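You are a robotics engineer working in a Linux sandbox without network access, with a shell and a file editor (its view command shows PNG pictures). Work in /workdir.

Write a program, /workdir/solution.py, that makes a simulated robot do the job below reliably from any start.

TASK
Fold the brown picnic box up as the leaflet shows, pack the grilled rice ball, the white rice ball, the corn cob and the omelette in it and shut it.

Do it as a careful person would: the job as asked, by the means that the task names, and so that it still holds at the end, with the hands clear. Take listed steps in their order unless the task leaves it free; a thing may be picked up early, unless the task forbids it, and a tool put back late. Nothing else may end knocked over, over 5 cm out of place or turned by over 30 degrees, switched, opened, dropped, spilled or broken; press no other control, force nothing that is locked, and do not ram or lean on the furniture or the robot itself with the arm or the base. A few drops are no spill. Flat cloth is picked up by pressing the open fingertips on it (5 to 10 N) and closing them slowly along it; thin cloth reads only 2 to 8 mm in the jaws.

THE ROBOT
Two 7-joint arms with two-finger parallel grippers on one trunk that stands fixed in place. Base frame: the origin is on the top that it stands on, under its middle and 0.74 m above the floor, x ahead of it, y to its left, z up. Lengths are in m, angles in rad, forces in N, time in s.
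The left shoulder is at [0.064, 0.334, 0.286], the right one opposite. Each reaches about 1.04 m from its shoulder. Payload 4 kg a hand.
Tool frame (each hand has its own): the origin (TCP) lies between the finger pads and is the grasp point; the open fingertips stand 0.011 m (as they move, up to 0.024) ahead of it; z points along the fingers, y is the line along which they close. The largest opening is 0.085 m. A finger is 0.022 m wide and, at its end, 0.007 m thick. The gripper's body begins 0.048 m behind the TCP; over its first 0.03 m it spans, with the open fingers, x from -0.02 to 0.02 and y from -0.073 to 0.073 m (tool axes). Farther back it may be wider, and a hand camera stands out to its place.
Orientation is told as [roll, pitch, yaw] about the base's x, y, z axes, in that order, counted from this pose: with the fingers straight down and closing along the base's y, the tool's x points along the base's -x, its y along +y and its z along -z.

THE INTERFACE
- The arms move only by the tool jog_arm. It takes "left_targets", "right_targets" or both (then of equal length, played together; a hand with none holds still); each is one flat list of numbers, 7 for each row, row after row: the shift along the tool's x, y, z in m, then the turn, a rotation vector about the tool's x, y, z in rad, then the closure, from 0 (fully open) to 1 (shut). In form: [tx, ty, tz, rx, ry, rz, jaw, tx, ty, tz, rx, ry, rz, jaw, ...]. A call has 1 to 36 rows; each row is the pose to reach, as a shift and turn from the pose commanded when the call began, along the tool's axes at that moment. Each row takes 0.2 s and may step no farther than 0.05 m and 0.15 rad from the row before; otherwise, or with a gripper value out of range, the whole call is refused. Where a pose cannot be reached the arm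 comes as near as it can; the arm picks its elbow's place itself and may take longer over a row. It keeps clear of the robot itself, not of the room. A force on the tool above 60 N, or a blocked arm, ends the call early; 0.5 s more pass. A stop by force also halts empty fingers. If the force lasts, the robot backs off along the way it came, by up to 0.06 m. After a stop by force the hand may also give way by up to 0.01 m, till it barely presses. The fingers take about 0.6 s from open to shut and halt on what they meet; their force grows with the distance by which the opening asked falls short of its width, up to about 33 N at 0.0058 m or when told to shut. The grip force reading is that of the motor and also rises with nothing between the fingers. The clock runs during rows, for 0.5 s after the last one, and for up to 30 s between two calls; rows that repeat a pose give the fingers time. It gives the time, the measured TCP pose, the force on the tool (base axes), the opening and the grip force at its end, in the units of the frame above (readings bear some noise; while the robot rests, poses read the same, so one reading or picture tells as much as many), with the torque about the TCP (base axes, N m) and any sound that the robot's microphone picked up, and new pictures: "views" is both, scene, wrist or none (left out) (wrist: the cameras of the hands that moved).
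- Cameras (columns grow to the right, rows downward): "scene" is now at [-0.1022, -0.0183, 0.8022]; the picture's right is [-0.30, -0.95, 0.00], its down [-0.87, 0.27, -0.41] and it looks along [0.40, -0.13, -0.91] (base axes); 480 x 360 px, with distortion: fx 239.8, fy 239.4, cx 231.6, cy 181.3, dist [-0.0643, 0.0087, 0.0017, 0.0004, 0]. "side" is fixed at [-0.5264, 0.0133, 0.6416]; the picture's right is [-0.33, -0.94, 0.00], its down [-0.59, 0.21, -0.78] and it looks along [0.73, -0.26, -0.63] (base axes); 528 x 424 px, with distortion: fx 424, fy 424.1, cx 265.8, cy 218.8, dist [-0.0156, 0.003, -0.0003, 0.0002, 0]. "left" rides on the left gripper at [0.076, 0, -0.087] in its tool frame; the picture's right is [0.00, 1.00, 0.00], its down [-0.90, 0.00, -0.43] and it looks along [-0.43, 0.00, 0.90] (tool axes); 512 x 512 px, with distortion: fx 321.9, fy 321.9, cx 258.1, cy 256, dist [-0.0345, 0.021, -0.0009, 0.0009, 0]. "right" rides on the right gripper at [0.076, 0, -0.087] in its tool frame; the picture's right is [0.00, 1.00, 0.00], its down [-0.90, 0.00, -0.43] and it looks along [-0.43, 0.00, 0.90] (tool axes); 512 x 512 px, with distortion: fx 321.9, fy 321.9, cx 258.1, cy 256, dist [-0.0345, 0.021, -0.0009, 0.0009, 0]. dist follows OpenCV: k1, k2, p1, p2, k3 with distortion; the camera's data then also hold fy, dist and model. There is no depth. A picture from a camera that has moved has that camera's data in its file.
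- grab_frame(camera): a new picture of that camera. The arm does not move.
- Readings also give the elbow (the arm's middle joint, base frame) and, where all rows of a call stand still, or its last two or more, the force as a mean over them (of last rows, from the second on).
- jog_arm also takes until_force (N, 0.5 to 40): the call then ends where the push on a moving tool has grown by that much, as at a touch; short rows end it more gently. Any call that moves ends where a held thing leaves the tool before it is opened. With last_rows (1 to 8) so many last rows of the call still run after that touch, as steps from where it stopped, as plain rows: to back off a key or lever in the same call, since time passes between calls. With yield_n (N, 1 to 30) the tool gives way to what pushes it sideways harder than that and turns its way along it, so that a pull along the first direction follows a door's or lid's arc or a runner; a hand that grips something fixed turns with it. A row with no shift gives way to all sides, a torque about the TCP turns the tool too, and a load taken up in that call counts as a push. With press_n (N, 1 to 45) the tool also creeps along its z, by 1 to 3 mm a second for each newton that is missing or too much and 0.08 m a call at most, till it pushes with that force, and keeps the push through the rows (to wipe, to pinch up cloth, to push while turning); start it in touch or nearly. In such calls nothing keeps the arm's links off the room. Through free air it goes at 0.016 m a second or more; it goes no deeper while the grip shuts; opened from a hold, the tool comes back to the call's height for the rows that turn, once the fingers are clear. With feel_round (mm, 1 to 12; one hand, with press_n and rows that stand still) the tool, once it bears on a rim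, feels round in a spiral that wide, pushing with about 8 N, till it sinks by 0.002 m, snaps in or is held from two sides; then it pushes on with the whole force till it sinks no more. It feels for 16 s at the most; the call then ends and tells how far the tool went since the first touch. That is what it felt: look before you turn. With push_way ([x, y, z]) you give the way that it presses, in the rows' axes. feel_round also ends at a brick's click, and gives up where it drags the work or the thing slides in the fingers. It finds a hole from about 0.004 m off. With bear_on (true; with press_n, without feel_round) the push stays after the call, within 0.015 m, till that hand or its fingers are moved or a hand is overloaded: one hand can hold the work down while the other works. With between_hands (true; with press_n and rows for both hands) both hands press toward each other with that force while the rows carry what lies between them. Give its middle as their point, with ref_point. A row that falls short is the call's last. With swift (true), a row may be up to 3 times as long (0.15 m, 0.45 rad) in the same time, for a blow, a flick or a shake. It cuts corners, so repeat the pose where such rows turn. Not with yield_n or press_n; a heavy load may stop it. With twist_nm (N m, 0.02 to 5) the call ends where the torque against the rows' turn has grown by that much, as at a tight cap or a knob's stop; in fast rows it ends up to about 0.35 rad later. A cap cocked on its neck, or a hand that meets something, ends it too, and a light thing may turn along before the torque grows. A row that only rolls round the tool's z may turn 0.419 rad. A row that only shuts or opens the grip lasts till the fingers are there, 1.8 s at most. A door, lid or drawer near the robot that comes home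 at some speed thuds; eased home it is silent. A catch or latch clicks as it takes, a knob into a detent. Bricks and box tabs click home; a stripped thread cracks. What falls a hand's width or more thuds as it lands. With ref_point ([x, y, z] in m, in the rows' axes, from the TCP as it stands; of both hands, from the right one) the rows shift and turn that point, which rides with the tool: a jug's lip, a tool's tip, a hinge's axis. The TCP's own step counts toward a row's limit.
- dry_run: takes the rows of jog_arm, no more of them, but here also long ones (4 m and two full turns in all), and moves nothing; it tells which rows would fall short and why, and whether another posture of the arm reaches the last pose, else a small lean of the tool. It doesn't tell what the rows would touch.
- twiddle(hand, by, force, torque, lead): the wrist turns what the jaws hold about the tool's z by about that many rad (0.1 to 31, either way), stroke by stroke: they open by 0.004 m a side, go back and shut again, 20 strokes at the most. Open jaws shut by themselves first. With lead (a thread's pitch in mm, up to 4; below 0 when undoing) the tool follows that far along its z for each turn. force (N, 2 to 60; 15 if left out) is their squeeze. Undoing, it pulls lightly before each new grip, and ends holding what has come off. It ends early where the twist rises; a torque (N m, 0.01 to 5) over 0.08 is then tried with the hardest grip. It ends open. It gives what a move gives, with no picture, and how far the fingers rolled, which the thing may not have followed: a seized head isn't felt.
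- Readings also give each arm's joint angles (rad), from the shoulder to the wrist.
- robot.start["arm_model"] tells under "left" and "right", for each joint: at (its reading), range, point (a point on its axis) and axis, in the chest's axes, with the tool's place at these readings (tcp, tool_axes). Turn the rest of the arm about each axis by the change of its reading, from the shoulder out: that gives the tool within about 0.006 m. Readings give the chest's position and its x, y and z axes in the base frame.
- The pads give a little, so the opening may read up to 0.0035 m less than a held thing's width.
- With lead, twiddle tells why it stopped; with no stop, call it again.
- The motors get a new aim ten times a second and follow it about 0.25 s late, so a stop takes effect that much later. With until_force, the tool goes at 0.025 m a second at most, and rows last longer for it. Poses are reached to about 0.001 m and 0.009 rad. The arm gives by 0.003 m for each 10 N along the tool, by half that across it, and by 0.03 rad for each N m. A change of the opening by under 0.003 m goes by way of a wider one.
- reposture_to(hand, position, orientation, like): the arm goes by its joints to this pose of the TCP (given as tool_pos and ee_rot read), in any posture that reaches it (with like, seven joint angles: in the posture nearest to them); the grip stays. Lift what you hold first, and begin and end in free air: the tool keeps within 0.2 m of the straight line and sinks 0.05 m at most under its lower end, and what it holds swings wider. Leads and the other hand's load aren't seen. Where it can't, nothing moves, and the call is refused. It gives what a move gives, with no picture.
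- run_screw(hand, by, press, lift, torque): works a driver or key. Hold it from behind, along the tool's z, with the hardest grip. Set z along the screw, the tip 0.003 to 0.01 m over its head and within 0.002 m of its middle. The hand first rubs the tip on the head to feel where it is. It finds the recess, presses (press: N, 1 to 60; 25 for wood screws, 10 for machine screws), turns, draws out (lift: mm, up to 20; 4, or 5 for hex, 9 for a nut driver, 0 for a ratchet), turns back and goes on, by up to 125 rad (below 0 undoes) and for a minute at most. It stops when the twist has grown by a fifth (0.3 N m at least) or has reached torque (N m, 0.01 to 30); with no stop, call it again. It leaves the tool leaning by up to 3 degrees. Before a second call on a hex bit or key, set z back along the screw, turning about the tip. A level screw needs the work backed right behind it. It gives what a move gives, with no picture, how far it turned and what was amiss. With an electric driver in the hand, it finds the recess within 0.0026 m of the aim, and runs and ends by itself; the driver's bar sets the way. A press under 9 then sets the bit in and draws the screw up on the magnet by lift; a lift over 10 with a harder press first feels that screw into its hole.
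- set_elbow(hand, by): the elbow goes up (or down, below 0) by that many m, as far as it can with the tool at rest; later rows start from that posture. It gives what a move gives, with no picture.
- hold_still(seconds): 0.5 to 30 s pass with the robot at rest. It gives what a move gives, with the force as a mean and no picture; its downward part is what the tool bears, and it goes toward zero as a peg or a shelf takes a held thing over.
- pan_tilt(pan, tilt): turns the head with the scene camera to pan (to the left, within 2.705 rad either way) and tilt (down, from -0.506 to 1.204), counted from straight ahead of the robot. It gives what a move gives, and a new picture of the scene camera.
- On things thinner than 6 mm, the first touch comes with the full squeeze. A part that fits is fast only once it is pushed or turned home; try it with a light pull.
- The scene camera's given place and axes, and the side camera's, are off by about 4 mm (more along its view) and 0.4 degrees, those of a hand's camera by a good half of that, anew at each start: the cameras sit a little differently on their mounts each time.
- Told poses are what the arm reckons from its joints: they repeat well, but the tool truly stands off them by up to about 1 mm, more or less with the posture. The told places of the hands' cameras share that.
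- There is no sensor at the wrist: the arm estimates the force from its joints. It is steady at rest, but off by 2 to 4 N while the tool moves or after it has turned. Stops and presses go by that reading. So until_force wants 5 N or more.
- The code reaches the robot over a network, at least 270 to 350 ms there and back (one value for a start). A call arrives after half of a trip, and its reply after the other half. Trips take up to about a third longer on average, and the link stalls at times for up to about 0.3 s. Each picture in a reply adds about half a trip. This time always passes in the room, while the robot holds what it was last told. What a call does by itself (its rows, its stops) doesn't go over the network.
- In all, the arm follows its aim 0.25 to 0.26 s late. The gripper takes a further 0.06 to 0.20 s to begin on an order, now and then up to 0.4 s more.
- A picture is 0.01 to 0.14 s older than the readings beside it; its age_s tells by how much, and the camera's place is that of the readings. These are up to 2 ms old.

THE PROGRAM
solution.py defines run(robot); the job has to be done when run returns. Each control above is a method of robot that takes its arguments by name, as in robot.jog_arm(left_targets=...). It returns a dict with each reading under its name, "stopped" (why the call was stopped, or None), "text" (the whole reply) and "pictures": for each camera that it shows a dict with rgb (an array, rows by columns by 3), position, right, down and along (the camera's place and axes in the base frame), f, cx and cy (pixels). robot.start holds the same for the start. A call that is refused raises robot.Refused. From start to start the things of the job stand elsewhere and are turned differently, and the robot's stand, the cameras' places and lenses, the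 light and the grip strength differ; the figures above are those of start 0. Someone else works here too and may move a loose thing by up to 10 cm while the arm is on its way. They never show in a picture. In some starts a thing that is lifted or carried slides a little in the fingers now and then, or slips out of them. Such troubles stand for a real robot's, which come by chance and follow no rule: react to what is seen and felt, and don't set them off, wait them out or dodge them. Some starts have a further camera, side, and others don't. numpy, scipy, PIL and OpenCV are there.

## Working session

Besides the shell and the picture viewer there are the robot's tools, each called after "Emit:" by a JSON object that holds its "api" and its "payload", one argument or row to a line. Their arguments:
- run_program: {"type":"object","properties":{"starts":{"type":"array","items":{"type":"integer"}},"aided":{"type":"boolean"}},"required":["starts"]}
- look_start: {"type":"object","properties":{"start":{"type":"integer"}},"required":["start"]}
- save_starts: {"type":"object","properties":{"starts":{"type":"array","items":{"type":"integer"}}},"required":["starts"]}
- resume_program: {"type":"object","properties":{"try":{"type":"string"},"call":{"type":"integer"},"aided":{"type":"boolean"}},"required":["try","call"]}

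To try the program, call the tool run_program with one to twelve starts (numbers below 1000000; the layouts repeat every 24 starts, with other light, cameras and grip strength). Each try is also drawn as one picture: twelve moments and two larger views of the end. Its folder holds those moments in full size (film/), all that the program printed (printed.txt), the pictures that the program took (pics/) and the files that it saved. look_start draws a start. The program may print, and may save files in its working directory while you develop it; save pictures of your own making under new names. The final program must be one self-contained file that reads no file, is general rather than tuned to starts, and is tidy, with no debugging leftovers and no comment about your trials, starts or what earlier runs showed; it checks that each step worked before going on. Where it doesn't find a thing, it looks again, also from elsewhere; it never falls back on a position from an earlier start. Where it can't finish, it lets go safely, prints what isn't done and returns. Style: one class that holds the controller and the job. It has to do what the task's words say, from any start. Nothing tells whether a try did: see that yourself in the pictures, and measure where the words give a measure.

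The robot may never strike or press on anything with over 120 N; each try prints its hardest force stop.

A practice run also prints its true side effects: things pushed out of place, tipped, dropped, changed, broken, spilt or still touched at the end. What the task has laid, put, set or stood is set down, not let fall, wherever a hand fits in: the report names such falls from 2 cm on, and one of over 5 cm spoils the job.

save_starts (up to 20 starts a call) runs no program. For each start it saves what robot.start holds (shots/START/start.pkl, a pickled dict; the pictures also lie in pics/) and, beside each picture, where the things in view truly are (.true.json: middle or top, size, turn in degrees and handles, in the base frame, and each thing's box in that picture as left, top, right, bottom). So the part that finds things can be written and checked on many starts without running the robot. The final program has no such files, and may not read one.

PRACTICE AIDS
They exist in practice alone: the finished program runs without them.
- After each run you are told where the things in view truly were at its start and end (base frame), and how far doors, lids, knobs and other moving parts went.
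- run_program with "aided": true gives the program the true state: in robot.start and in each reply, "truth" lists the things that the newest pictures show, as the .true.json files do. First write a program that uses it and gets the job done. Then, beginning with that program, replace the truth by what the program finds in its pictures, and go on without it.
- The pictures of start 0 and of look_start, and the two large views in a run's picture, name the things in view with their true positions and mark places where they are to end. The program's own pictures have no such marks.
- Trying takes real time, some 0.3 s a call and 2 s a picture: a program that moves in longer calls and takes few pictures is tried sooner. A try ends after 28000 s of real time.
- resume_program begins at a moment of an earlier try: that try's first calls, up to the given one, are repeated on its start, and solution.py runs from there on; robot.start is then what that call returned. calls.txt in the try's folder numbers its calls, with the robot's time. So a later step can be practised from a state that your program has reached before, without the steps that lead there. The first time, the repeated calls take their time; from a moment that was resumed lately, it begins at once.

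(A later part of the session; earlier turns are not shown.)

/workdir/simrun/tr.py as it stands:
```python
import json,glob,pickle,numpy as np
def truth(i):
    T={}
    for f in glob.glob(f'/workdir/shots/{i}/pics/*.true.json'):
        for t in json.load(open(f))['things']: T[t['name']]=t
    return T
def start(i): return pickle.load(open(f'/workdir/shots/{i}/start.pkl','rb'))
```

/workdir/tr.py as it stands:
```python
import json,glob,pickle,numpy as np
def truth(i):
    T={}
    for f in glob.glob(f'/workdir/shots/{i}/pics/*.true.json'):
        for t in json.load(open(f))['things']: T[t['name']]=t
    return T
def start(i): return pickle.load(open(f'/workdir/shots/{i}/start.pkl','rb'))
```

```bash
cd /workdir && cat src/b_strokes.py; sed -n 318,340p src/a_head.py; sed -n 1,42p src/b_sight.py
```

```text
def stroke(keys, penalty=0.0):
    """A stroke from (place of the middle of the fingertips, tool axes, opening, rows) for each pose."""
    return Stroke(np.array([pose(tip - axes[:, 2] * tip_reach(opening), axes) for tip, axes, opening, _ in keys]),
                  np.array([key[2] for key in keys], float), np.array([key[3] for key in keys]), penalty)


def attitude(out, spin, lean):
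    """Fingers down and closing along out, spun about the vertical, then leant about out."""
    return turn(out, lean) @ turn(EZ, np.degrees(np.arctan2(out[1], out[0])) - 90 + spin) @ FINGERS_DOWN


def tip_extent(axes, direction):
    """How far the end of the shut fingers spreads from its middle in this direction."""
    return np.abs(direction @ axes[:, :2]) @ TIP_HALF


def on_face(radius, degrees):
    """Outward distance and height of a point on the outer face of a panel folded by so much."""
    c, s = np.cos(np.radians(degrees)), np.sin(np.radians(degrees))
    return np.array([radius * c + CARD / 2 * s, radius * s + CARD / 2 * (1 - c)])


def edge_lift(length):
    """The way (outward distance, height, rows) of a fingertip that raises a flat panel by its edge.

    The finger presses on the edge and takes it half way up by friction, then takes it again lower down.
    """
    def along_arc(*keys):
        return [(*(on_face(length, degrees) - [press, drop]), rows) for degrees, press, drop, rows in keys]

    return ([(length + .008, HOVER, 1), (length + .008, .005, 1), (length + .006, -.002, 2)]
            + along_arc((0, .015, .002, 7), (0, .015, 0, 1), (20, .016, 0, 6), (45, .016, .002, 5))
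            + [(length + .004, .025, 3), (length + .006, .003, 3)]
            + along_arc((20, .010, .014, 3), (45, .009, .014, 4), (70, .004, .015, 4)))


def crease_way(length):
    """The way of a fingertip that raises a flat panel and presses it right over, to spring back square."""
    radius = length - .012
    over = [(*on_face(radius, degrees), 3) for degrees in (95, 125, 150, 170)]
    return edge_lift(length) + over + [(*on_face(radius, 135), 3), (0, radius, 3), (.008, HOVER, 4)]


def side_way():
    """The way that creases a side wall, then eases it back so that its ears will swing clear of the floor."""
    return crease_way(.0514)[:-1] + [(.008, .062, 2), (-.038, .062, 2), (-.038, .038, 2), (-.018, .038, 3),
                                     (-.018, .038, 2), (-.03, .04, 2), (-.03, HOVER, 2)]


def roll_way():
    """The way of a fingertip that raises the front wall by the inner wall and rolls that over the ears.

    The ridge is softer than the front crease and gives first. Then the finger tips back, so that it draws upward.
    """
    ridge = .0545
    way = [(ridge + u, z, rows) for u, z, rows in edge_lift(.054)[:3]]
    way += [(*(on_face(.054, degrees) + [ridge - .01, -drop]), rows)
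            for degrees, drop, rows in ((0, .002, 5), (0, 0, 1), (20, 0, 6), (42, .002, 5), (55, .003, 3))]
    way += [(.105, .04, 3), (.115, .03, 2), (.115, .003, 3), (.096, .004, 3), (.09, .02, 3, 8), (.078, .039, 4, 16),
            (.06, .059, 4, 16), (.033, .078, 4, 10)]
    way += [(*(on_face(.037, degrees) + [0, .052]), 4) for degrees in (110, 145)]
    return way + [(-.04, .056, 3), (-.044, .043, 3), (-.041, .033, 3), (-.031, .028, 4), (-.04, .055, 4), (-.03, .1, 5)]


def crease_strokes(name, way, places, rolls=(4, 16)):
    """Strokes that take the sharp, narrow side of the shut fingers along a way across a crease.

    Where a point of the way has a fourth figure, the hand is tipped back by that many degrees.
    """
    panel = PANELS[name]
    strokes = []
    for place, spin, lean, roll in itertools.product(places, (90, 270), LEANS, rolls):
        keys, upright = [], attitude(panel.out, spin, lean)
        for u, z, rows, *back in way:
            axes = turn(np.cross(panel.out, EZ), roll - sum(back)) @ upright
            corner = panel.hinge * [1, 1, 0] + np.abs(np.cross(EZ, panel.out)) * place + panel.out * u + EZ * z
            keys.append((corner + TIP_HALF[0] * axes[:, 0] * np.sign(axes[:, 0] @ panel.out)
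                         + EZ * TIP_HALF[1] * abs(axes[2, 1]), axes, 0, rows))
        strokes.append(stroke(keys, (lean / 50) ** 2 + 4 * abs(place) + abs(roll) / 100))
    return strokes


def ear_strokes(name):
    """Strokes that sweep an ear round with one finger and pinch it flat onto its side wall."""
    ear, side = PANELS[name], PANELS[PANELS[name].parent]
    # Outward place of the sweeping finger's pad, place of its near edge past the crease, height, opening, roll, rows.
    # The finger pushes low down and far from the crease, or the wall would tip and the ear dig in.
    way = [(.060, .024, .1, 0, 0, 1), (.060, .024, .036, 0, 0, 3), (.030, .034, .036, 0, 6, 2),
           (.008, .045, .035, .008, 12, 2), (-.012, .042, .035, .024, 14, 2), (-.028, .024, .036, .042, 10, 2),
           (-.032, .000, .038, .046, 3, 3), (-.028, -.022, .038, .036, 0, 3), (-.018, -.033, .038, .023, 0, 3),
           (-.007, -.038, .038, EAR_PINCH, 0, 3), (-.007, -.038, .038, EAR_PINCH, 0, 3),
           (-.030, -.030, .038, .030, 0, 4), (-.034, -.012, .038, .034, 0, 3), (-.034, .000, .046, .034, 0, 3),
           (-.034, .000, .06, .044, 0, 2), (-.034, .000, .1, .044, 0, 2)]
    strokes = []
    for spin, lean in itertools.product((0, 180), LEANS):
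        half_width = TIP_HALF[0] * (1 + abs(np.sin(np.radians(lean)))) / np.cos(np.radians(lean))
        keys = []
        for a, b, z, opening, roll, rows in way:
            axes = turn(np.cross(EZ, side.out), roll) @ attitude(side.out, spin, lean)
            pad = side.hinge + side.out * a + EZ * z + ear.out * (abs(ear.hinge[1]) + b + half_width)
            across = axes[:, 1] * np.sign(axes[:, 1] @ side.out)
            keys.append((pad + across * opening / 2 + axes[:, 2] * .014, axes, opening, rows))
        strokes.append(stroke(keys, (lean / 45) ** 2))
    return strokes


def tuck_strokes():
    """Strokes that take the rolled front wall between the fingers, pinch it shut and press its tabs into their slots."""
    wall = PANELS["front"]
    # Outward place and height of the outer fingertip, opening, roll, rows.
    way = [(.056, .1, MAX_OPENING, 25, 1), (.056, .02, MAX_OPENING, 25, 3), (.02, .033, MAX_OPENING, 26, 3),
           (0, .041, MAX_OPENING, 28, 3), (0, .042, .052, 28, 5), (.001, .02, .049, 25, 4), (.001, .012, .042, 22, 3),
           (.001, .01, .034, 12, 3), (.001, .007, .027, 0, 3), (-.0034, .007, 0, 0, 8), (.011, .007, .03, 0, 4),
           (.011, .072, .03, 0, 3), (-.006, .072, 0, 0, 4), (-.006, .054, 0, 0, 4), (-.006, HOVER, 0, 0, 3)]
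    strokes = []
    for place, spin, lean in itertools.product((0, -.025, .025), (0, 180), LEANS):
        keys = []
        for u, z, opening, roll, rows in way:
            axes = turn(EX, roll) @ attitude(wall.out, spin, lean)
            tip = wall.hinge * [1, 1, 0] + EX * place + wall.out * u + EZ * (z + TIP_HALF[0] * abs(axes[2, 0]))
            keys.append((tip + turn(EX, roll)[:, 1] * opening / 2, axes, opening, rows))
        strokes.append(stroke(keys, (lean / 40) ** 2 + 6 * abs(place)))
    return strokes


def grip_strokes(walls, penalty=0.0):
    """Strokes that take hold of one of these upright walls from above."""
    strokes = []
    for name, place, spin, lean in itertools.product(walls, (0, -.045, .045), (0, 180), LEANS):
        wall = PANELS[name]
        axes = attitude(wall.out, spin, lean)
        middle = wall.hinge - wall.out * (.0034 if name == "front" else 0)
        spot = middle + np.cross(EZ, wall.out) * place + EZ * .04 + axes[:, 2] * .014
        strokes.append(stroke([(spot + EZ * z, axes, opening, 3) for z, opening in ((.06, .04), (0, .04), (0, 0))],
                              penalty + (lean / 45) ** 2))
    return strokes


def carrying(grip, shifts):
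    """A stroke that takes hold as the given one does, moves the box by the shifts and lets go again."""
    poses, openings, rows, penalty = grip
    return Stroke(np.concatenate([poses, np.array(shifts) @ poses[-1], shifts[-1] @ poses[::-1]]),
                  np.concatenate([openings, np.full(len(shifts), openings[-1]), openings[::-1]]),
                  np.concatenate([rows, np.full(len(shifts), 4), rows[::-1]]), penalty)


def leaning_attitudes(tilts, spins):
    """Tool axes with the fingers down or tilted all round, each with its tilt."""
    return [(turn(turn(EZ, bearing)[0], tilt) @ turn(EZ, spin) @ FINGERS_DOWN, tilt) for tilt in tilts
            for bearing in (range(0, 360, 30) if tilt else [0]) for spin in spins]


def press_strokes(spots):
    """Strokes that set the shut fingertips down on the card at one of the spots (x, y, penalty)."""
    return [stroke([(np.array([x, y, z + tip_extent(axes, EZ)]), axes, 0, 3) for z in (HOVER, CARD)],
                   penalty + (tilt / 65) ** 2)
            for axes, tilt in leaning_attitudes((0, 18, 33, 48), range(0, 360, 45)) for x, y, penalty in spots]


def clear_of_card(strokes, states, but=(), gap=0.005):
    """The strokes that touch no raised panel but those named, in any of these states of the box."""
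    names = [name for name in PANELS if name not in but]
    covers = hand_spheres(np.array([s.poses for s in strokes]), np.array([s.openings for s in strokes]))
    raised = [b for angles in states for b in panel_blocks(np.eye(4), angles, names) if b[0][2, 3] > 2 * CARD]
    return [s for s, room in zip(strokes, block_gap(covers, raised).min(1)) if room > gap]


def on_lid(back, lid, radius=LID):
    """Outward distance from the back crease and height of a point on the lid's outer face."""
    return WALL * np.array([np.cos(np.radians(back)), np.sin(np.radians(back))]) + on_face(radius, back + lid)


def raise_strokes():
    """Strokes that take the upright flap and draw the back wall up by it, with the lid kept taut."""
    # Angle of the back wall, stretch, lift and opening.
    way = ([(0, 0, .06, .05), (0, 0, 0, .05), (0, 0, 0, 0)] + [(back, .003, 0, 0) for back in (12, 25, 38, 52, 66, 79, 92)]
           + [(74, 0, 0, 0), (56, 0, 0, 0), (56, 0, 0, .07), (56, 0, .06, .07)])
    strokes = []
    for place, spin, lean, first_roll in itertools.product((0, -.03, .03), (0, 180), LEANS, (0, 20)):
        keys = []
        for back, stretch, lift, opening in way:
            tilt = turn(EX, first_roll + (26 - first_roll) * back / 92)
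            axes = tilt @ attitude(EY, spin, lean)
            crease = PANELS["back"].hinge + EX * place + turn(EX, back) @ EY * (WALL + LID + stretch)
            keys.append((crease + tilt @ EZ * .031 + axes[:, 2] * .014 + EZ * lift, axes, opening, 3))
        strokes.append(stroke(keys, (lean / 45) ** 2))
    return strokes


def shut_way(back, lid):
    """The way of a fingertip that lowers the lid from these angles, then goes round it and tucks the flap in."""
    way = [(*(on_lid(back, lid) + [.025, z]), 3) for z in (.05, -.012 if back + lid < 100 else .012)]
    way += [(*on_lid(*(at if sum(at[:2]) > back + lid else (back, lid, .148))), 4)
            for at in ((0, 0), (62, 4, .146), (77, 9, .14), (88, 18, .132), (92, 32, .128), (92, 46, .13),
                       (92, 58, .134), (91, 70, .14))]
    return way + [(-.14, .125, 3), (-.205, .125, 3), (-.205, .075, 4), (-.175, .075, 5), (-.177, .058, 5),
                  (-.195, .061, 3), (-.2, .125, 3)]


def lid_strokes():
    """Strokes that take over the lowered lid with the shut fingertips and press it home."""
    way = [(90, 69, .045), (90, 69, 0), (94, 77, 0), (95, 85, -.004)]
    strokes = []
    for (axes, tilt), x in itertools.product(leaning_attitudes((18, 33, 48), range(0, 360, 45)), (0, -.04, .04)):
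        if axes[1, 2] < 0.01:
            keys = [(np.array([x, *on_lid(back, lid, .06)]) + EY * PANELS["back"].hinge[1] + EZ * lift
                     - turn(EX, back + lid)[:, 2] * tip_extent(axes, turn(EX, back + lid)[:, 2]), axes, 0, 4)
                    for back, lid, lift in way]
            strokes.append(stroke(keys, (tilt / 65) ** 2 + 4 * abs(x)))
    return strokes


def swept(states):
    """The points of the card that are off the table in these states."""
    points = card_points(states)
    return points[points[:, 2] > 2 * CARD]


def recipe(name, angles):
    """How to fold this panel of a box that stands at these crease angles."""
    s = -1 if name.startswith("left") else 1
    along, touched = np.cross(EZ, PANELS[name].out), [name]
    if name == "lid":
        works = crease_strokes("back", shut_way(angles["back"], angles.get("lid", 0)), (0,), (0,))
        states = [{**angles, "back": back, "lid": lid, "flap": 88} for back, lid in ((60, 0), (90, 0), (90, 45), (90, 90))]
        return Recipe(works, lid_strokes(), swept(states), states[-1], 0 * along, 9)
    if name == "back":
        holds = [grip for wall in SIDES + ("front",) for grip in wall_grips(wall, angles, 0 if wall == "front" else .7)]
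        states = [{**angles, "back": back, "lid": 0, "flap": flap} for back, flap in ((18, 90), (60, 50), (90, 20), (35, 60))]
        holds = clear_of_card(holds, states[2:3], but=SIDES + EARS + FRONT)
        return Recipe(raise_strokes(), holds, swept(states), states[-1], 0 * along, 0)
    if name in SIDES:
        touched += [ear for ear in EARS if PANELS[ear].parent == name]
        works = crease_strokes(name, side_way(), (0, -.035, .035, -.065, .065))
        spots = [(s * x, y, 0) for x in (-.055, -.01) for y in (-.07, -.035, 0, .035, .07)]
        passing = [{name: 45}, {name: 100}, {name: 140}, {**dict.fromkeys(touched, -43), name: 84}]
    elif name in EARS:
        touched, along = [name, PANELS[name].parent], 0 * along
        works = ear_strokes(name)
        spots = [(s * x, y, 0) for x in (-.035, .01) for y in (-.17, -.115, -.04, .04, .115, .19)]
        passing = [{name: 0}, {name: 45}, {name: 135}, dict.fromkeys(touched, 90)]
    elif name == "inner":
        touched = EARS[:2] + FRONT
        works = crease_strokes("front", roll_way(), (0, -.018, .018, -.036, .036), (4,))
        spots = [(x, y, 0) for x in (-.036, -.018, 0, .018, .036) for y in (.04, .055, .07)]
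        passing = [dict(zip(FRONT, state)) for state in ((30, 0, 0), (60, 0, 0), (100, 30, 30), (90, 70, 20), (48, 51, 40))]
    elif name == "front":
        touched, along = EARS[:2] + FRONT, 0 * along
        works = tuck_strokes()
        spots = [(x, y, 0) for x in (-.04, 0, .04) for y in (.06, .115, .16, .21)]
        passing = [dict(zip(FRONT, state)) for state in ((90, 51, 40), (90, 90, 90))]
    elif name == "flap":
        works = crease_strokes(name, crease_way(.0425), (0, -.02, .02))
        spots = [(x, y, 0) for x in (-.02, 0, .02) for y in (.15, .19, .225)]
        passing = [{name: 45}, {name: 170}, {name: 103}]
    else:
        works = crease_strokes(name, crease_way(.043), (0, -.028, .028))
        spots = [(s * x, y, 0) for x in (-.06, -.035, -.01) for y in (.18, .205, .233, .261)]
        passing = [{name: 45}, {name: 170}, {name: 103}]
    states = [{**angles, **state} for state in passing]
    return Recipe(clear_of_card(works, [angles], touched), clear_of_card(press_strokes(spots), [angles] + states),
                  np.concatenate([swept(states), LID_FEET if PANELS[name].parent == "lid" else FLOOR_FEET]),
                  states[-1], along, 0)


def wall_grips(wall, angles, penalty=0.0):
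    """The grips on a wall that keep clear of the rest of the box."""
    parts = FRONT + EARS[:2] if wall == "front" else (wall,)
    return clear_of_card(grip_strokes([wall], penalty), [angles], parts)


def food_grips(food, lean):
    """Strokes in a food's frame that close on it where it is narrowest, so that it will not turn in the jaws."""
    ways = np.arange(0, 360, 3)
    spread = food.outline @ [np.cos(np.radians(ways)), np.sin(np.radians(ways))]
    widths = np.ptp(spread, axis=0)
    steady = widths < np.minimum(ndimage.minimum_filter1d(widths, 17, mode="wrap") + .0012, widths.min() + .006)
    taken = []
    for i in np.argsort(widths):
        if steady[i] and all(abs(wrapped(ways[i] - ways[k])) > 28 for k in taken):
            taken.append(i)
    strokes = []
    for i in taken:
        way = turn(EZ, ways[i])[:, 0]
        axes, wide = attitude(way, 0, lean), min(widths[i] + .022, MAX_OPENING)
        spot = (way * (spread[:, i].max() - widths[i] / 2) + axes[:, 2] * [.009, .009, 0]
                + EZ * max(.008, .004 + tip_extent(axes, EZ)))
        strokes.append(stroke([(spot + EZ * .09, axes, wide, 1), (spot, axes, wide, 5),
                               (spot, axes, widths[i] - FOOD_SQUEEZE, 4)], (lean / 40) ** 2))
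    return strokes


def bulging(start, goal, bulge, count):
    """Points of a way over the table between two frames that bulges sideways."""
    shares, leg = np.linspace(0, 1, count)[:, None], (goal - start)[:3, 3]
    return (start[:3, 3] + shares * leg + np.sin(np.pi * shares) * np.cross(EZ, leg) * bulge) * [1, 1, 0]


def packing(grip, start, goal, bulge):
    """A stroke that takes a food with this grip from its start to the goal."""
    yaws = yaw_of(start) + np.linspace(0, wrapped(yaw_of(goal) - yaw_of(start)), 10)
    carried = [pose(spot + EZ * CARRY_HEIGHT, axes)
               for spot, axes in zip(bulging(start, goal, bulge, 10), turn(np.outer(yaws, EZ), 1))]
    held, loose = grip.openings[-1], grip.openings[-1] + FOOD_RELEASE
    frames = np.array(carried + [goal, goal, pose(EZ * .09) @ goal])
    return Stroke(np.concatenate([start @ grip.poses, frames @ grip.poses[-1]]),
                  np.concatenate([grip.openings, [held] * 11, [loose] * 2]),
                  np.concatenate([grip.rows, [5, 2] + [1] * 7 + [2, 4, 3, 4]]), grip.penalty + np.ptp(yaws) / 500)


def hand_spheres(tools, openings):
    share = np.broadcast_to(openings, tools.shape[:-2])[..., None, None] / MAX_OPENING
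    finger = FINGER_SHUT + share * (FINGER_OPEN - FINGER_SHUT)
    fingers = np.repeat(finger, 2, axis=-2)
    fingers[..., 1::2, 1] *= -1
    local = np.concatenate([fingers, np.broadcast_to(HAND_BODY, tools.shape[:-2] + HAND_BODY.shape)], -2)
    local[..., :3] = local[..., :3] @ np.swapaxes(tools[..., :3, :3], -1, -2) + tools[..., None, :3, 3]
    return local


def link_spheres(points):
    """Spheres along the upper arm and the forearm, from the joint points (n, 7, 3)."""
    parts = []
    for first, last, cover in ((1, 3, UPPER_ARM), (3, 5, FOREARM)):
        middles = points[:, None, first] + cover[:, :1] * (points[:, None, last] - points[:, None, first])
        parts.append(np.concatenate([middles, np.broadcast_to(cover[:, 1:], middles.shape[:2] + (1,))], -1))
    return np.concatenate(parts, 1)



def _slab(name):
    """The eight planes (normal, offset) that bound a flat panel, and which of them are cut edges."""
    outline = np.resize(PANELS[name].outline, (7, 3))
    normals = np.concatenate([[EZ, -EZ], unit(np.cross(np.diff(outline, axis=0), EZ))])
    points = np.concatenate([outline[0] + np.outer([.5, -.5], EZ * CARD), outline[:-1]])
    cut = np.arange(8) > 1
    for other, panel in PANELS.items():
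        if name in (other, panel.parent) and "tab" not in other:
            cut &= (np.abs(normals @ panel.out) < .999) | (np.abs((points - panel.hinge) @ panel.out) > 1e-4)
    return np.column_stack([normals, -(normals * points).sum(1)]), cut


SLAB_PLANES, SLAB_CUTS = map(np.array, zip(*map(_slab, PANELS)))


def first_hits(eye, targets, frames):
    """How far each ray from the eye to a target runs till it meets a panel, and whether it meets a cut edge."""
    planes = np.float32(SLAB_PLANES @ np.linalg.inv(frames))
    slopes = np.float32(unit(targets - eye)) @ planes.reshape(-1, 4)[:, :3].T + 1e-9
    slopes = slopes.reshape(len(targets), *SLAB_CUTS.shape)
    runs = -(planes @ np.float32([*eye, 1])) / slopes
    entries = np.where(slopes < 0, runs, -FAR)
    run = entries.max(2)
    run[(run > np.where(slopes > 0, runs, FAR).min(2)) | (run < 0)] = FAR
    slab = run.argmin(1)
    return run.min(1), SLAB_CUTS[slab, entries[np.arange(len(run)), slab].argmax(1)] & (run.min(1) < FAR)


def make_view(name, picture, spheres):
    """A view from a picture; the spheres cover the parts of the robot."""
    lens = np.array([[picture["f"], 0, picture["cx"]], [0, picture.get("fy", picture["f"]), picture["cy"]], [0, 0, 1]])
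    rgb = cv2.undistort(np.float32(picture["rgb"]), lens, np.array(picture.get("dist", np.zeros(5)), float))
    red, green, blue = np.log(cv2.GaussianBlur(rgb, (0, 0), 0.8) + 8).transpose(2, 0, 1)
    frame = camera_frame(picture)
    rows, columns = np.indices(red.shape)[:, 2::4, 2::4]
    rays = unit(np.stack([columns, rows, np.ones_like(rows)], -1) @ np.linalg.inv(lens).T)
    local = placed(np.linalg.inv(frame), spheres[:, :3])
    tangents = (local ** 2).sum(1) - (spheres[:, 3] * 1.1) ** 2
    hidden = (rays @ local[tangents > 0].T > np.sqrt(tangents[tangents > 0])).any(-1)
    clear = cv2.resize(np.float32(~hidden), red.shape[::-1], interpolation=cv2.INTER_NEAREST)
    return View(name, frame, lens, np.dstack([(red + green + blue) / 3, red - blue, green - (red + blue) / 2, clear]))
```

```bash
cd /workdir && cat src/dev.py ea.py mk; cat sim.py; cat t24.py; cat ed1.py; cat mkres.py
```

```text
import re, pickle, time, copy, sys, base64
np.set_printoptions(precision=3, suppress=True, linewidth=200)
TN = {'front wall': 'front', 'wall top': 'ridge', 'inner wall': 'inner', 'back wall': 'back', 'lid flap': 'flap',
      'left lid wing': 'left wing', 'right lid wing': 'right wing'}
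LAY = LAYOUTS_HERE
def true_state(things):
    T = {t['name']: t for t in things}
    ang = {TN.get(n[17:], n[17:]): t['now'] for n, t in T.items() if 'now' in t and n.startswith('brown')}
    b = T.get('brown picnic box')
    if b is None: return None, ang, T
    A, B = [[0, 0]], [b['centre'][:2]]
    for n, t in T.items():
        k = TN.get(n[17:], n[17:])
        if 'pivot' in t and k in PANELS:
            p = PANELS[k].parent; ok = True
            while p != 'floor': ok &= p in ang; p = PANELS[p].parent
            if ok and 'wing' not in k:
                A.append(placed(panel_frames(ang)[PANELS[k].parent], PANELS[k].hinge)[:2]); B.append(t['pivot'][:2])
    A, B = np.array(A, float), np.array(B); yaw = b['yaw']
    if len(A) > 2:
        a, c = A - A.mean(0), B - B.mean(0)
        yaw = np.degrees(np.arctan2((a[:, 0] * c[:, 1] - a[:, 1] * c[:, 0]).sum(), (a * c).sum()))
    c = B.mean(0) - turn(EZ, yaw)[:2, :2] @ A.mean(0)
    if 'back' not in ang and 'lid' in ang:
        p = placed(np.linalg.inv(flat_pose(*c, yaw)), T['brown picnic box lid']['pivot']); ang['back'] = np.degrees(np.arctan2(p[2] - .0016, p[1] - .0866))
    return flat_pose(*c, yaw), ang, T
def short(ang): return ' '.join(f"{''.join(w[0] for w in k.split()) if ' ' in k else k}={v:.0f}" for k, v in sorted(ang.items()) if abs(v) > 1)
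def fp(b): return f"({b[0,3]*1000:.1f},{b[1,3]*1000:.1f},{yaw_of(b):.1f})"
ARM = ARM_HERE
def true_food(name, t):
    a = np.radians(np.arange(0, 360, 10)); ring = np.stack([np.cos(a), np.sin(a)], 1)
    if 'rice' in name:
        o = np.concatenate([ring * .0095 + .0208 * np.array([np.cos(b), np.sin(b)]) for b in np.radians([90, 210, 330])])
        o = cv2.convexHull(o.astype(np.float32))[:, 0].astype(float)
    elif 'corn' in name: o = ring * .0235
    else: o = np.array([[-1, -1], [1, -1], [1, 1], [-1, 1]]) * [.026, .017]
    return Food(pose((*t['centre'][:2], t['foot_top_z'][0]), turn(EZ, t['yaw'])) @ pose((0, -.0045 * ('rice' in name), 0)), o, t['foot_top_z'][1] - t['foot_top_z'][0])
class Tap:
    def __init__(s, r): s.r, s.n, s.start, s.Refused, s.heard, s.trace = r, 0, r.start, r.Refused, [], []
    def __getattr__(s, k):
        f = getattr(s.r, k)
        def g(**a):
            s.n += 1; fr, who = sys._getframe(1), []
            while fr: who.append(fr.f_code.co_name); me = fr.f_locals.get('self') if len(who) == 1 else me; fr = fr.f_back
            s.trace.append(dict(n=s.n, k=k, a=a, who=who[:5], aim=dict(getattr(me, 'aim', {})), box=getattr(me, 'box', None))); out = f(**a)
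            s.trace[-1].update(out={x: v for x, v in out.items() if x not in ('pictures', 'truth', 'text')}, text=' | '.join(l for l in out.get('text', '').splitlines() if not re.match(r'(left_|right_|chest|head|clock)', l))[:900], true=true_state(out.get('truth', []))[:2])
            s.heard += [f"{s.n}:{out['text'][out['text'].index('heard'):][:40].splitlines()[0]}"] if 'heard' in out['text'] else []
            s.heard += [f"{s.n}:STOP {out['stopped'].split(':')[-1][:40]}"] if out.get('stopped') else []
            return out
        return g
def abbr(n): return ''.join(w[0] for w in n.split()) if ' ' in n else n[:5]
def off(a, b, sym=360):
    e = place_of(np.linalg.inv(b) @ a); return f"({e[0]*1000:.0f},{e[1]*1000:.0f},{(e[2] + sym / 2) % sym - sym / 2:.1f})"
class Dev(PicnicPacker):
    def __init__(self, robot):
        if 'arm_model' not in robot.start: robot.start['arm_model'] = ARM
        for c in CAMERAS:
            if c not in robot.start.setdefault('pictures', {}): robot.start['pictures'].update(robot.grab_frame(camera=c)['pictures'])
        super().__init__(robot)
    def layout(self, i):
        L = LAY[i % 24]
        self.table, self.leaflet, self.board, self.box = (flat_pose(*L[k]) for k in ('table', 'leaflet', 'board', 'box'))
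    def describe(self, m):
        R = self.box[:3, :3].T @ m.stroke.poses[1][:3, :3]; p = placed(np.linalg.inv(self.box) @ m.stroke.poses[1], [0, 0, .024]) * 1000
        return f"{m.hand[0]}({p[0]:.0f},{p[1]:.0f})z({R[0,2]:.1f},{R[1,2]:.1f})x({R[0,0]:.1f},{R[1,0]:.1f})"
STATE = 'table leaflet board box angles foods packed pending tried errors trust'.split()
class Logged(Dev):
    """the real program, with a log (log.txt) that compares its beliefs with the truth when that is given"""
    stepwise = {}; step = None
    def __init__(self, robot):
        super().__init__(Tap(robot)); self.things = []; self.record = []; self.batch = []; self.t0 = time.time(); self.lines = []; self.states = {}
    def log(self, text):
        self.lines.append(' '.join([f"#{self.robot.n}", text] + self.robot.heard)); self.robot.heard.clear()
    def view(self, reply, name):
        self.things += reply.get('truth', []); pic = dict(reply['pictures'][name]); pic['rgb'] = cv2.imencode('.png', pic['rgb'])[1]
        self.batch.append(dict(name=name, pic=pic, joints={h: self.joints(h) for h in HANDS}, opening=dict(self.opening), call=self.robot.n))
        return super().view(reply, name)
    def state(self): return copy.deepcopy({k: {n: tuple(f) for n, f in getattr(self, k).items()} if k in ('foods', 'packed') else getattr(self, k) for k in STATE})
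    def digest(self, what, before):
        box, ang, T = true_state(self.things)
        if self.batch: self.record.append(dict(what=what, views=self.batch, T=T, box=box, ang=ang, angles={**self.angles, **ang}, before=before, after=self.state(), step=self.step))
        self.things, self.batch = [], []; self.T = {**getattr(self, 'T', {}), **T}
        return box, ang
    def fitted_box(self, views, *a):
        f = super().fitted_box(views, *a); self.fits.append(f"{''.join(v.name[0] for v in views)} m{f.match:.2f} s{f.score:.0f} d{f.doubt[:2].max() * 1000:.1f}"); return f
    def fitted_creases(self, views, fit, chain):
        f, lead = super().fitted_creases(views, fit, chain); self.fits[-1] += f" [{','.join('%.0f' % x for x in slopes_of(f.angles, chain))} m{f.match:.2f} l{lead:.0f}]"; return f, lead
    def measure_box(self, slack, *a):
        before, self.fits = self.state(), []
        try: super().measure_box(slack, *a)
        finally:
            box, ang = self.digest('check' if before['tried'] else 'measure', before); n = before['tried']
            self.log(f"  r{len(self.record) - 1} {'FIRM' if slack is FIRM else 'loose'} {' / '.join(self.fits)} moved{off(self.box, before['box'])}" + (f" err{off(self.box, box)} " if box is not None else ' ')
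                     + short({k: v for k, v in ang.items() if abs(v - self.angles.get(k, 0)) > 7 or n and k in sum(crease_chains(n)[0], ())}))
    def note_food(self, name, views, *a):
        before = self.state(); self.spotted = None; ok = super().note_food(name, views, *a); self.digest('food', before); f = self.spotted
        if f: self.log(f"  r{len(self.record) - 1} {abbr(name)} {'ok' if ok else 'NO'} m{f.match:.2f} sh{f.share:.2f} z{f.frame[2, 3] * 1000:.0f}" + (f" err{off(f.frame, true_food(name, self.T[name]).frame, 2 * FOOD_TURNS[name] or 1e-3)} tilt {self.T[name].get('tilt')}" if name in self.T else '')
                       + (f" in{fp(self.packed[name].frame)}" if name in self.packed else ''))
        return ok
    def spot_food(self, *a): self.spotted = super().spot_food(*a); return self.spotted
    def survey(self):
        self.log('SURVEY'); super().survey(); T = self.T
        self.log(f"  table{fp(self.table)} leaflet{fp(self.leaflet)} board{fp(self.board)} " + (f"errs {off(self.leaflet, flat_pose(*T['leaflet']['centre'][:2], T['leaflet']['yaw']) @ pose((0, -.0965, 0)))}" if 'leaflet' in T else '')
                 + (f" {off(self.board, flat_pose(*T['pale serving board']['centre'][:2], T['pale serving board']['yaw']), 180)}" if 'pale serving board' in T else ''))
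    def check_grip(self, name, move):
        self.log(f"  w{self.reading[move.hand + '_gripper_width'] * 1000:.1f}/{move.stroke.openings[2] * 1000:.1f} g{self.reading[move.hand + '_grip_force']:.0f}"); super().check_grip(name, move)
    def choose(self, names):
        self.states[self.robot.n] = self.state(); self.step = None; n, p = super().choose(names); self.step = n; self.states[self.robot.n] = self.state()
        self.log(f"{abbr(n).upper()} {p.cost:.1f} {self.describe(p.work)} {self.describe(p.hold) if p.hold else ''} at{fp(self.box)} t{time.time() - self.t0:.0f}"); return n, p
    def shift_box(self, way):
        self.log(f"SHIFT {len(way)} to {fp(flat_pose(*way[-1]))} t{time.time() - self.t0:.0f}"); super().shift_box(way)
    def free_hands(self): self.log(f"TROUBLE {sys.exc_info()[1]}"); super().free_hands()
    def play(self, move, first=1, last=None, shift=np.eye(4)):
        n = len(move.stroke.poses)
        if self.step not in self.stepwise or n < 5: return super().play(move, first, last, shift)
        for k in range(n)[first:last]:
            super().play(move, k, k + 1, shift)
            if k < self.stepwise[self.step]: continue
            h = move.hand; box, ang, _ = true_state(sum((self.robot.grab_frame(camera=c)['truth'] for c in CAMERAS), [])); box = self.box if box is None else box
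            T = np.linalg.inv(box) @ self.tool(h); w = self.reading[h + '_gripper_width']; last_ang = getattr(self, 'last_ang', {})
            print(' ', k, ((T[:3, 3] + T[:3, 2] * tip_reach(min(w, .085))) * 1000).round(0), 'F', *((box[:3, :3].T @ self.force(x)).round(0) for x in (h, OTHER[h])), 'w%.1f g%.0f' % (w * 1000, self.reading[h + '_grip_force']),
                  fp(np.linalg.inv(self.box) @ box), short({a: v for a, v in ang.items() if abs(v - last_ang.get(a, 0)) > 1.5})); self.last_ang = {**last_ang, **ang}
    def restore(self, text):
        self.__dict__.update(pickle.loads(base64.b64decode(text))); self.T = {}
        self.foods, self.packed = ({n: Food(*f) for n, f in d.items()} for d in (self.foods, self.packed))
        def once(): del self.survey
        self.survey = once
    def do_job(self):
        try: super().do_job(); self.log(f'END real {time.time() - self.t0:.0f}'); print(self.lines[-1])
        finally:
            open('log.txt', 'w').write('\n'.join(self.lines) + '\n'); pickle.dump(self.states, open('states.pkl', 'wb')); pickle.dump(self.robot.trace, open('trace.pkl', 'wb'))
            pickle.dump(dict(record=self.record, start={k: v for k, v in self.robot.start.items() if k != 'pictures'}, mounts=self.mounts), open('looks.pkl', 'wb'))


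def run(robot):
    global MAX_SETBACKS
    MAX_SETBACKS = 1
    Logged(robot).do_job()
#!/bin/bash
# ./mk [experiment file] : build solution.py (with dev helpers if an experiment is given) and lib.py
cd /workdir
cat src/a_head.py src/b_*.py src/c_*.py $(ls src/d_*.py 2>/dev/null) src/e_job.py > core.py
python3 -c "
open('lib.py','w').write(open('core.py').read()+open('src/dev.py').read().replace('LAYOUTS_HERE',open('lay.txt').read()).replace('ARM_HERE',open('armmodel.txt').read()))"
if [ -n "$1" ]; then cat lib.py $1 > solution.py; else cp core.py solution.py; fi
"""offline kinematic run of the whole job: sim.py first last [seed]"""
from lib import *
import lib,sys
from tr import start,truth
class Fake:
    Refused=ZeroDivisionError
    def __init__(s,i): s.start=dict(start(i)); s.r=dict(s.start); s.calls=0
    def put(s,h,q):
        T=s.d.forward(h,q[None])[0][0]
        s.r=dict(s.r); s.r.update({h+'_joint angles':q,h+'_tool_pos':T[:3,3],h+'_ee_rot':Rotation.from_matrix(T[:3,:3]@FINGERS_DOWN).as_euler('xyz'),'stopped':None,'text':''})
    def reposture_to(s,hand,like,**k): s.calls+=1; s.put(hand,np.array(like)); return s.r
    def hold_still(s,**k): s.calls+=1; return s.r
    def jog_arm(s,**k):
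        s.calls+=1
        for h in HANDS:
            if h+'_targets' in k:
                q=np.array(s.r[h+'_joint angles'])[None]
                for row in np.reshape(k[h+'_targets'],(-1,7)):
                    q,ok=s.d.tracked(h,q,(s.d.aim[h]@pose(row[:3],Rotation.from_rotvec(row[3:6]).as_matrix()))[None])
                    if s.d.joint_room(h,q)[0]<-.04: s.d.log.append('LIMIT'); break
                s.put(h,q[0]); s.r[h+'_gripper_width']=(1-row[6])*.085
        return s.r
class Sim(Dev):
    def survey(s):
        if s.table is not None: return s.withdraw()
        s.layout(s.i); T=truth(s.i)
        for k,n in enumerate(FOODS):
            s.foods[n]=true_food(n,T[n]) if n in T else true_food(n,{'centre':placed(s.board,(0,(-.12,.04,-.04,.12)[k],0)),'yaw':yaw_of(s.board)+(30,-8,0,6)[k],'foot_top_z':(.012,.038)})
        s.table=s.table@pose((0,-.05*(s.i%24 in (4,5,13,18,21))*0,0))
    def measure_box(s,slack,*a):
        if s.tried:
            s.angles=recipe(s.tried,s.angles).result; s.box=flat_pose(*(place_of(s.box)+s.random.normal(size=3)*[.003,.003,.7])); s.pending.remove(s.tried); s.tried=None
    def press_down(s,*a): pass
    def look(s,*a): return []
    def free_hands(s): s.log.append('TROUBLE'); PicnicPacker.free_hands(s)
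    def choose(s,names):
        n,p=PicnicPacker.choose(s,names); s.log.append(f"{''.join(w[0] for w in n.split()) if ' ' in n else n[:4]}:{p.work.hand[0]}{p.cost:.1f}"); s.trace.append((n,place_of(s.box),dict(s.angles))); return n,p
    def shift_box(s,way): s.log.append('>'); PicnicPacker.shift_box(s,way)
    def note_food(s,name,views,guess,span):
        if span[0]<.05: s.packed[name]=s.foods.pop(name)._replace(frame=np.linalg.inv(s.box)@guess); s.pending.remove(name)
        return True
    def check_grip(s,*a): pass
def make(i,seed=0):
    r=Fake(i); d=r.d=Sim(r); d.i=i; d.log=[]; d.trace=[]; d.random=np.random.default_rng(seed); return d
if __name__=='__main__':
  for i in eval(sys.argv[1]):
    t=time.time(); d=make(i,int(sys.argv[2]) if len(sys.argv)>2 else 0); d.do_job()
    print(i,' '.join(d.log),'| calls',d.robot.calls,'t',round(time.time()-t),flush=True)
    pickle.dump(d.trace,open(f'v/trace{i}.pkl','wb'))
from pv import *
import sys
# true and best false matches of every food in single close views
for run,rng in eval(sys.argv[1]):
    O=Off(run); d=O.d; T={}
    for n,r in enumerate(O.R):
        T.update(r['T'])
        if n not in rng: continue
        d.__dict__.update(r['after'])
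        for v in d.past_leaflet(d.corrected(O.views(n))):
            if v.name=='scene': continue
            c=v.frame[:3,3]-v.frame[:3,2]*v.frame[2,3]/v.frame[2,2]; s=f"{run[-2:]} {n}"
            hid=[placed(pose(T[f]['centre']),np.array(list(itertools.product((-.025,.025),(-.025,.025),(-.015,.015))))) for f in FOODS if f in T]
            for f in FOODS:
                w=search([masked(v,hid)],PATTERNS[f],pose(c),(.2,.2,FOOD_TURNS[f]),(.008,.008,20)); s+=f" | {abbr(f)[:2]} F{w.match:.2f}/{w.share:.1f}"
                if f in T and T[f].get('tilt',0) in (0,180):
                    t=search([v],PATTERNS[f],true_food(f,T[f]).frame,(.012,.012,FOOD_TURNS[f]),(.006,.006,20))
                    if t.share>.6: s+=f" T{t.match:.2f}@{T[f]['foot_top_z'][0]*1000:.0f}"
            print(s,flush=True)
class Dropper(Logged):
    def drop(self, name, frac):
        self.chart_table(); plan = self.pack_plan(name, self.box); move = plan.work; hand = move.hand; poses = move.stroke.poses
        self.reach(move); self.ease_to(hand, poses[1]); self.play(move, first=2, last=4)
        line = np.concatenate([[poses[k] @ pose(l[:3] * s, Rotation.from_rotvec(l[3:] * s).as_matrix()) for s in np.arange(0, 1, .05)] for k in range(3, len(poses) - 4) for l in [shift_and_turn(poses[k], poses[k + 1])]])
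        mid = np.linalg.inv(self.box) @ line @ np.linalg.inv(poses[1]) @ self.foods[name].frame
        k = np.argmax(np.abs(mid[:, :2, 3]).max(1) < frac)
        self.jog(hand, list(line[20:k:20]) + [line[k]], rows=2); self.set_opening(hand, MAX_OPENING)
        self.jog(hand, [pose(EZ * .1) @ self.aim[hand]]); del self.foods[name]
        return (self.box @ mid[k])[:3, 3] * [1, 1, 0]
def run(robot):
    d = Dropper(robot); d.restore(SAVED); del d.survey
    try:
        for name, frac in DROPS:
            spot = d.drop(name, frac); before = d.state(); d.eyes = []
            for k in range(3): d.look_closely(spot, .26)
            d.digest('drop ' + name, before); t = d.T.get(name)
            print(name, frac, placed(np.linalg.inv(d.box), spot).round(3), t and (placed(np.linalg.inv(d.box), t['centre']).round(3), {k: v for k, v in t.items() if k not in ('name', 'box')}))
    finally:
        pickle.dump(dict(record=d.record, start={k: v for k, v in d.robot.start.items() if k != 'pictures'}, mounts=d.mounts), open('looks.pkl', 'wb'))
DROPS = list(zip(FOODS, (.075, .095, .07, .1)))
"""mkres.py RUN CALL body.py : build a resume solution"""
import pickle,base64,sys,os
S=pickle.load(open(f'runs/{sys.argv[1]}/states.pkl','rb'))[int(sys.argv[2])]
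open('v/res.py','w').write(f"\nSAVED={base64.b64encode(pickle.dumps(S))!r}\n"+open(sys.argv[3]).read()); os.system('./mk v/res.py')
```

```bash
cd /workdir && cat pv.py; ls runs | tail -15; for r in 063_start7 063_start33 063_start46; do echo == $r; grep -n "TROUBLE" -A14 runs/$r/log.txt | cut -c1-190 | tail -34; done
```

```text
from lib import *; from lk import *
class Off:
    def __init__(s,run):
        s.D=load(run); s.R=s.D['record']; st=dict(s.D['start']); st['pictures']={c:s.R[0]['views'][0]['pic'] for c in CAMERAS}
        s.d=PicnicPacker(type('R',(),{'start':st})()); s.i=int(run.split('start')[1])%24
    def views(s,n):
        d=s.d; return [make_view(v['name'],{**v['pic'],'rgb':rgb(v)},np.concatenate([d.spheres(h,v['joints'][h][None],v['opening'][h])[0] for h in HANDS]+[d.columns(),POST])) for v in s.R[n]['views']]
    def nominal(s,n): return {k:v for k,v in s.R[n]['angles'].items() if abs(v)>3}
def colour(v):
    l,w,g,c=v.shades.transpose(2,0,1); m=l-g/3; return np.clip(np.exp(np.dstack([m+w/2,m+g,m-w/2]))-8,0,255)*(.6+.4*c[...,None])
def overlay(v,box,angles,k=1):
    im=cv2.resize(colour(v).astype(np.uint8),None,fx=k,fy=k,interpolation=cv2.INTER_CUBIC); e=card_edges(v,box_frames(box,angles))
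    for p,m in zip(e.places,matched(e)): cv2.circle(im,tuple((((p+.5)*k-.5)*16).round().astype(int).tolist()),20,(int(255*(1-m)),int(255*m),0),-1,cv2.LINE_AA,4)
    return im
RUNS=['051_start5','051_start13','051_start18','055_start2','055_start9']
from tr import start,truth
def shot(i):
    st=start(i); d=PicnicPacker(type('R',(),{'start':st})())
    sp=np.concatenate([d.present_spheres(h) for h in HANDS]+[d.columns(),POST])
    return d,[make_view(c,st['pictures'][c],sp) for c in CAMERAS]
def feat(v,ref):
    s=v.shades[...,:3]-ref; return [np.clip(128+s[...,0]*130,0,255),np.clip(70+s[...,1]*170,0,255),np.clip(128+s[...,2]*600,0,255)]

def draw(v,items,k=1):
    im=cv2.resize(colour(v).astype(np.uint8),None,fx=k,fy=k,interpolation=cv2.INTER_CUBIC)
    for pat,fr in items:
        c,sh=contrasts(v,pat,fr[None])
        for p,m,s in zip(pixels(v,placed(fr,pat.pairs.mean(1))),c[0],sh[0]):
            if s: cv2.circle(im,tuple((((p+.5)*k-.5)*16).round().astype(int).tolist()),24,(int(255*min(1,1-m)),int(255*max(m,0)),0),-1,cv2.LINE_AA,4)
    return im
def miss(a,b,sym=360):
    e=place_of(np.linalg.inv(b)@a); return np.array([e[0]*1000,e[1]*1000,(e[2]+sym/2)%sym-sym/2]).round(1)
def true_leaflet(t): return flat_pose(*t['centre'][:2],t['yaw'])@pose((0,-.0965,0))
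061_start3
061_start6
061_start7
062_start3
063_start10
063_start26
063_start29
063_start32
063_start33
063_start37
063_start38
063_start39
063_start46
063_start7
064_start29
== 063_start7
14:#54 TROUBLE the left arm did not arrive (stopped (left hand): the force on the tool passed its limit at 67 N (the readings are from after the stop); the commanded pose is now the measured
15-#60 SURVEY
16-#82   r6 loose lrssss m0.74 s402 d1.4 moved(-8,-2,-2.3) err(-1,-2,0.1) 
17-#85   r7 grb ok m0.98 sh1.00 z12 err(-1,1,0.2) tilt 0
18-#85   r7 wrb ok m0.87 sh1.00 z12 err(-3,0,3.2) tilt 0
19-#85   r7 cc ok m0.85 sh1.00 z12 err(-2,0,-0.0) tilt 0
20-#85   r7 omele ok m0.83 sh1.00 z12 err(-2,3,0.5) tilt 0
21-#85   table(253.8,207.5,0.2) leaflet(330.3,221.8,-96.2) board(284.3,-206.8,9.2) errs (1,0,0.8) (0,-1,0.2)
22-#85 SHIFT 4 to (86.8,145.3,2.9) t453
23-#94   r8 FIRM sr m0.67 s29 d1.4 moved(0,-0,0.0) err(-1,-2,0.1) 
24-#101   r9 loose sr m0.74 s58 d3.8 / rsr m0.77 s196 d2.2 moved(29,15,-2.2) err(0,-1,0.2) 
25-#101 RS 1.3 l(157,-0)z(0.1,0.5)x(-1.0,0.0) r(-55,0)z(0.7,0.0)x(0.5,0.7) at(114.9,161.5,0.7) t536
26-#123   r10 FIRM slr m0.77 s161 d1.3 moved(0,0,-0.0) err(0,-1,0.2) 
27-#134   r11 loose slr m0.77 s214 d2.1 [83 m0.77 l143] [-41 m0.77 l42] [-42 m0.77 l93] moved(-2,-0,0.1) err(0,-0,0.1) rs=83
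28-#134 SHIFT 16 to (140.5,567.1,-7.2) t666
--
83:#531 TROUBLE the left hand was stopped (stopped in row 22 (left hand): the held thing left the tool; the commanded pose is now the measured one) 530:STOP  the held thing left the tool; th
84-#535 SURVEY
85-#561   r48 loose lrssss m0.74 s86 d4.3 / llrssss m0.69 s182 d2.2 moved(-1,0,-0.4) err(-1,1,-0.0) 
86-#567   r49 grb ok m0.93 sh1.00 z12 err(1,0,2.1) tilt 0
87-#567   r49 wrb NO m0.38 sh1.00 z12 err(-34,-535,-135.0) tilt 0
88-#567   r49 wrb NO m0.38 sh1.00 z12 err(-34,-535,-135.3) tilt 0
89-#570   r50 wrb NO m0.38 sh1.00 z12 err(-34,-535,-135.0) tilt 0
90-#570   r50 wrb NO m0.70 sh1.00 z0 err(-0,-0,1.5) tilt 0
91-#573   r51 wrb NO m0.38 sh1.00 z12 err(-34,-535,-133.8) tilt 0
92-#573   r51 wrb NO m0.40 sh1.00 z12 err(-38,-534,-135.3) tilt 0
93-#578   r52 wrb NO m0.38 sh1.00 z12 err(-34,-535,-133.8) tilt 0
94-#578   r52 wrb NO m0.41 sh0.92 z0 err(161,168,13.4) tilt 0
95-#581   r53 wrb NO m0.38 sh1.00 z12 err(-34,-535,-133.8) tilt 0
96-#581   r53 wrb NO m0.36 sh1.00 z0 err(445,572,126.5) tilt 0
97-#585   r54 wrb NO m0.38 sh1.00 z12 err(-34,-535,-133.8) tilt 0
== 063_start33
89:#529 TROUBLE the right hand was stopped (stopped in row 9 (right hand): the held thing left the tool; the commanded pose is now the measured one) 528:STOP  the held thing left the tool; t
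90-#533 SURVEY
91-#562   r54 loose lrssss m0.70 s435 d1.6 moved(-0,1,-0.0) err(0,2,-0.0) ridge=88
92-#567   r55 omele ok m0.86 sh0.99 z12 err(2,-0,0.5) tilt 0
93-#567   table(-121.2,-107.5,134.8) leaflet(-158.0,-6.6,52.8) board(234.6,101.0,46.4) errs (-0,8,-0.2) (1,2,0.4)
94-#567 SHIFT 7 to (-53.6,-187.4,145.7) t2173
95-#577   r56 FIRM sl m0.76 s57 d1.3 moved(0,0,-0.0) err(-1,2,-0.3) ridge=88
96-#582   r57 FIRM sl m0.72 s67 d1.3 moved(-0,-0,0.0) err(0,2,-0.2) ridge=88
97-#582 OMELE 1.1 r(11,-370)z(0.0,0.2)x(0.0,1.0)  at(-53.6,-187.3,145.7) t2230
98-#592   r58 omele ok m0.91 sh1.00 z12 err(0,-0,-0.1) tilt 0
99-#594   r59 omele ok m0.91 sh0.91 z12 err(1,0,3.0) tilt 0
100-#596   w33.1/30.0 g12
101-#598   w33.1/30.0 g12
102-#604   r60 FIRM sr m0.73 s108 d1.2 moved(-0,-0,0.1) err(-0,2,-0.2) ridge=88
103-#605   r61 omele ok m0.88 sh0.99 z3 err(-1,-1,0.7) tilt 0 in(37.7,36.8,-30.1)
== 063_start46
157:#828 TROUBLE the white rice ball cannot be found
158-#831 SURVEY
159-#866   r87 loose lrssss m0.63 s350 d1.5 moved(-0,1,0.1) err(-1,-0,-0.1) 
160-#872   r88 wrb NO m0.22 sh1.00 z12 err(168,-81,-15.6) tilt 0
161-#872   r88 wrb NO m0.39 sh1.00 z0 err(-786,-211,-25.0) tilt 0
162-#874   r89 wrb NO m0.21 sh1.00 z12 err(163,-79,-19.4) tilt 0
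163-#874   r89 wrb NO m0.67 sh1.00 z0 err(-1,-1,1.9) tilt 0
164-#876   r90 wrb NO m0.20 sh1.00 z12 err(162,-79,-14.4) tilt 0
165-#876   r90 wrb NO m0.21 sh1.00 z12 err(208,-133,91.2) tilt 0
166-#881   r91 wrb NO m0.20 sh1.00 z12 err(162,-79,-14.4) tilt 0
167-#881   r91 wrb NO m0.31 sh1.00 z3 err(-575,122,149.4) tilt 0
168-#885   r92 wrb NO m0.20 sh1.00 z12 err(162,-79,-14.4) tilt 0
169-#885   r92 wrb NO m0.37 sh1.00 z0 err(467,53,63.8) tilt 0
170-#890   r93 wrb NO m0.20 sh1.00 z12 err(162,-79,-14.4) tilt 0
171-#890   r93 wrb NO m0.34 sh0.96 z0 err(-390,316,46.9) tilt 0
--
180:#919 TROUBLE the white rice ball cannot be found
181-#922 SURVEY
182-#947   r98 loose lrssss m0.66 s308 d1.5 moved(-0,-1,-0.1) err(-1,-2,-0.1) 
183-#956   r99 wrb NO m0.21 sh1.00 z0 err(211,-134,88.9) tilt 0
184-#956   r99 wrb NO m0.33 sh1.00 z0 err(-358,157,113.6) tilt 0
185-#958   r100 wrb NO m0.20 sh1.00 z12 err(161,-80,-15.5) tilt 0
186-#958   r100 wrb NO m0.66 sh1.00 z0 err(0,-3,1.1) tilt 0
187-#961   r101 wrb NO m0.18 sh1.00 z12 err(163,-79,-11.1) tilt 0
188-#961   r101 wrb NO m0.70 sh1.00 z0 err(-0,-0,3.0) tilt 0
189-#967   r102 wrb NO m0.18 sh1.00 z12 err(163,-79,-11.1) tilt 0
190-#967   r102 wrb NO m0.40 sh1.00 z0 err(-746,-45,-69.5) tilt 0
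191-#970   r103 wrb NO m0.18 sh1.00 z12 err(163,-79,-11.1) tilt 0
192-#970   r103 wrb NO m0.21 sh0.99 z0 err(-513,-204,119.2) tilt 0
193-#976   r104 wrb NO m0.18 sh1.00 z12 err(163,-79,-11.1) tilt 0
194-#976   r104 wrb NO m0.35 sh1.00 z0 err(486,312,13.0) tilt 0
--
203:#1000 TROUBLE the white rice ball cannot be found
204-#1008 END real 3796
```

```bash
cd /workdir && cat ed.py; grep -h " ok m" runs/063*/log.txt runs/061*/log.txt | awk '{print $3, $5, $6}' | sed 's/m//;s/sh//' | python3 -c "
import sys,collections
D=collections.defaultdict(list)
for l in sys.stdin:
    n,m,s=l.split(); D[n].append((float(m.lstrip('m')),float(s)))
for n,v in D.items(): print(n,len(v),sorted(x[0] for x in v)[:8],sorted(x[1] for x in v)[:8])"
```

```text
def edit(p,*pairs):
    p='/workdir/'+p; s=open(p).read()
    for a,b in pairs:
        assert s.count(a)==1,(p,a,s.count(a)); s=s.replace(a,b)
    open(p,'w').write(s)
def between(p,a,b,new):
    p='/workdir/'+p; s=open(p).read(); i=s.index(a); j=s.index(b,i) if b else len(s); open(p,'w').write(s[:i]+new+s[j:])
grb 73 [0.77, 0.77, 0.78, 0.82, 0.82, 0.85, 0.85, 0.86] [0.68, 0.71, 0.75, 0.81, 0.85, 0.88, 0.89, 0.96]
wrb 67 [0.71, 0.71, 0.72, 0.73, 0.73, 0.73, 0.78, 0.78] [0.96, 0.99, 0.99, 0.99, 1.0, 1.0, 1.0, 1.0]
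cc 75 [0.68, 0.71, 0.72, 0.75, 0.75, 0.78, 0.78, 0.8] [1.0, 1.0, 1.0, 1.0, 1.0, 1.0, 1.0, 1.0]
oele 69 [0.83, 0.83, 0.84, 0.84, 0.84, 0.84, 0.85, 0.85] [0.62, 0.75, 0.9, 0.91, 0.92, 0.94, 0.94, 0.94]
```

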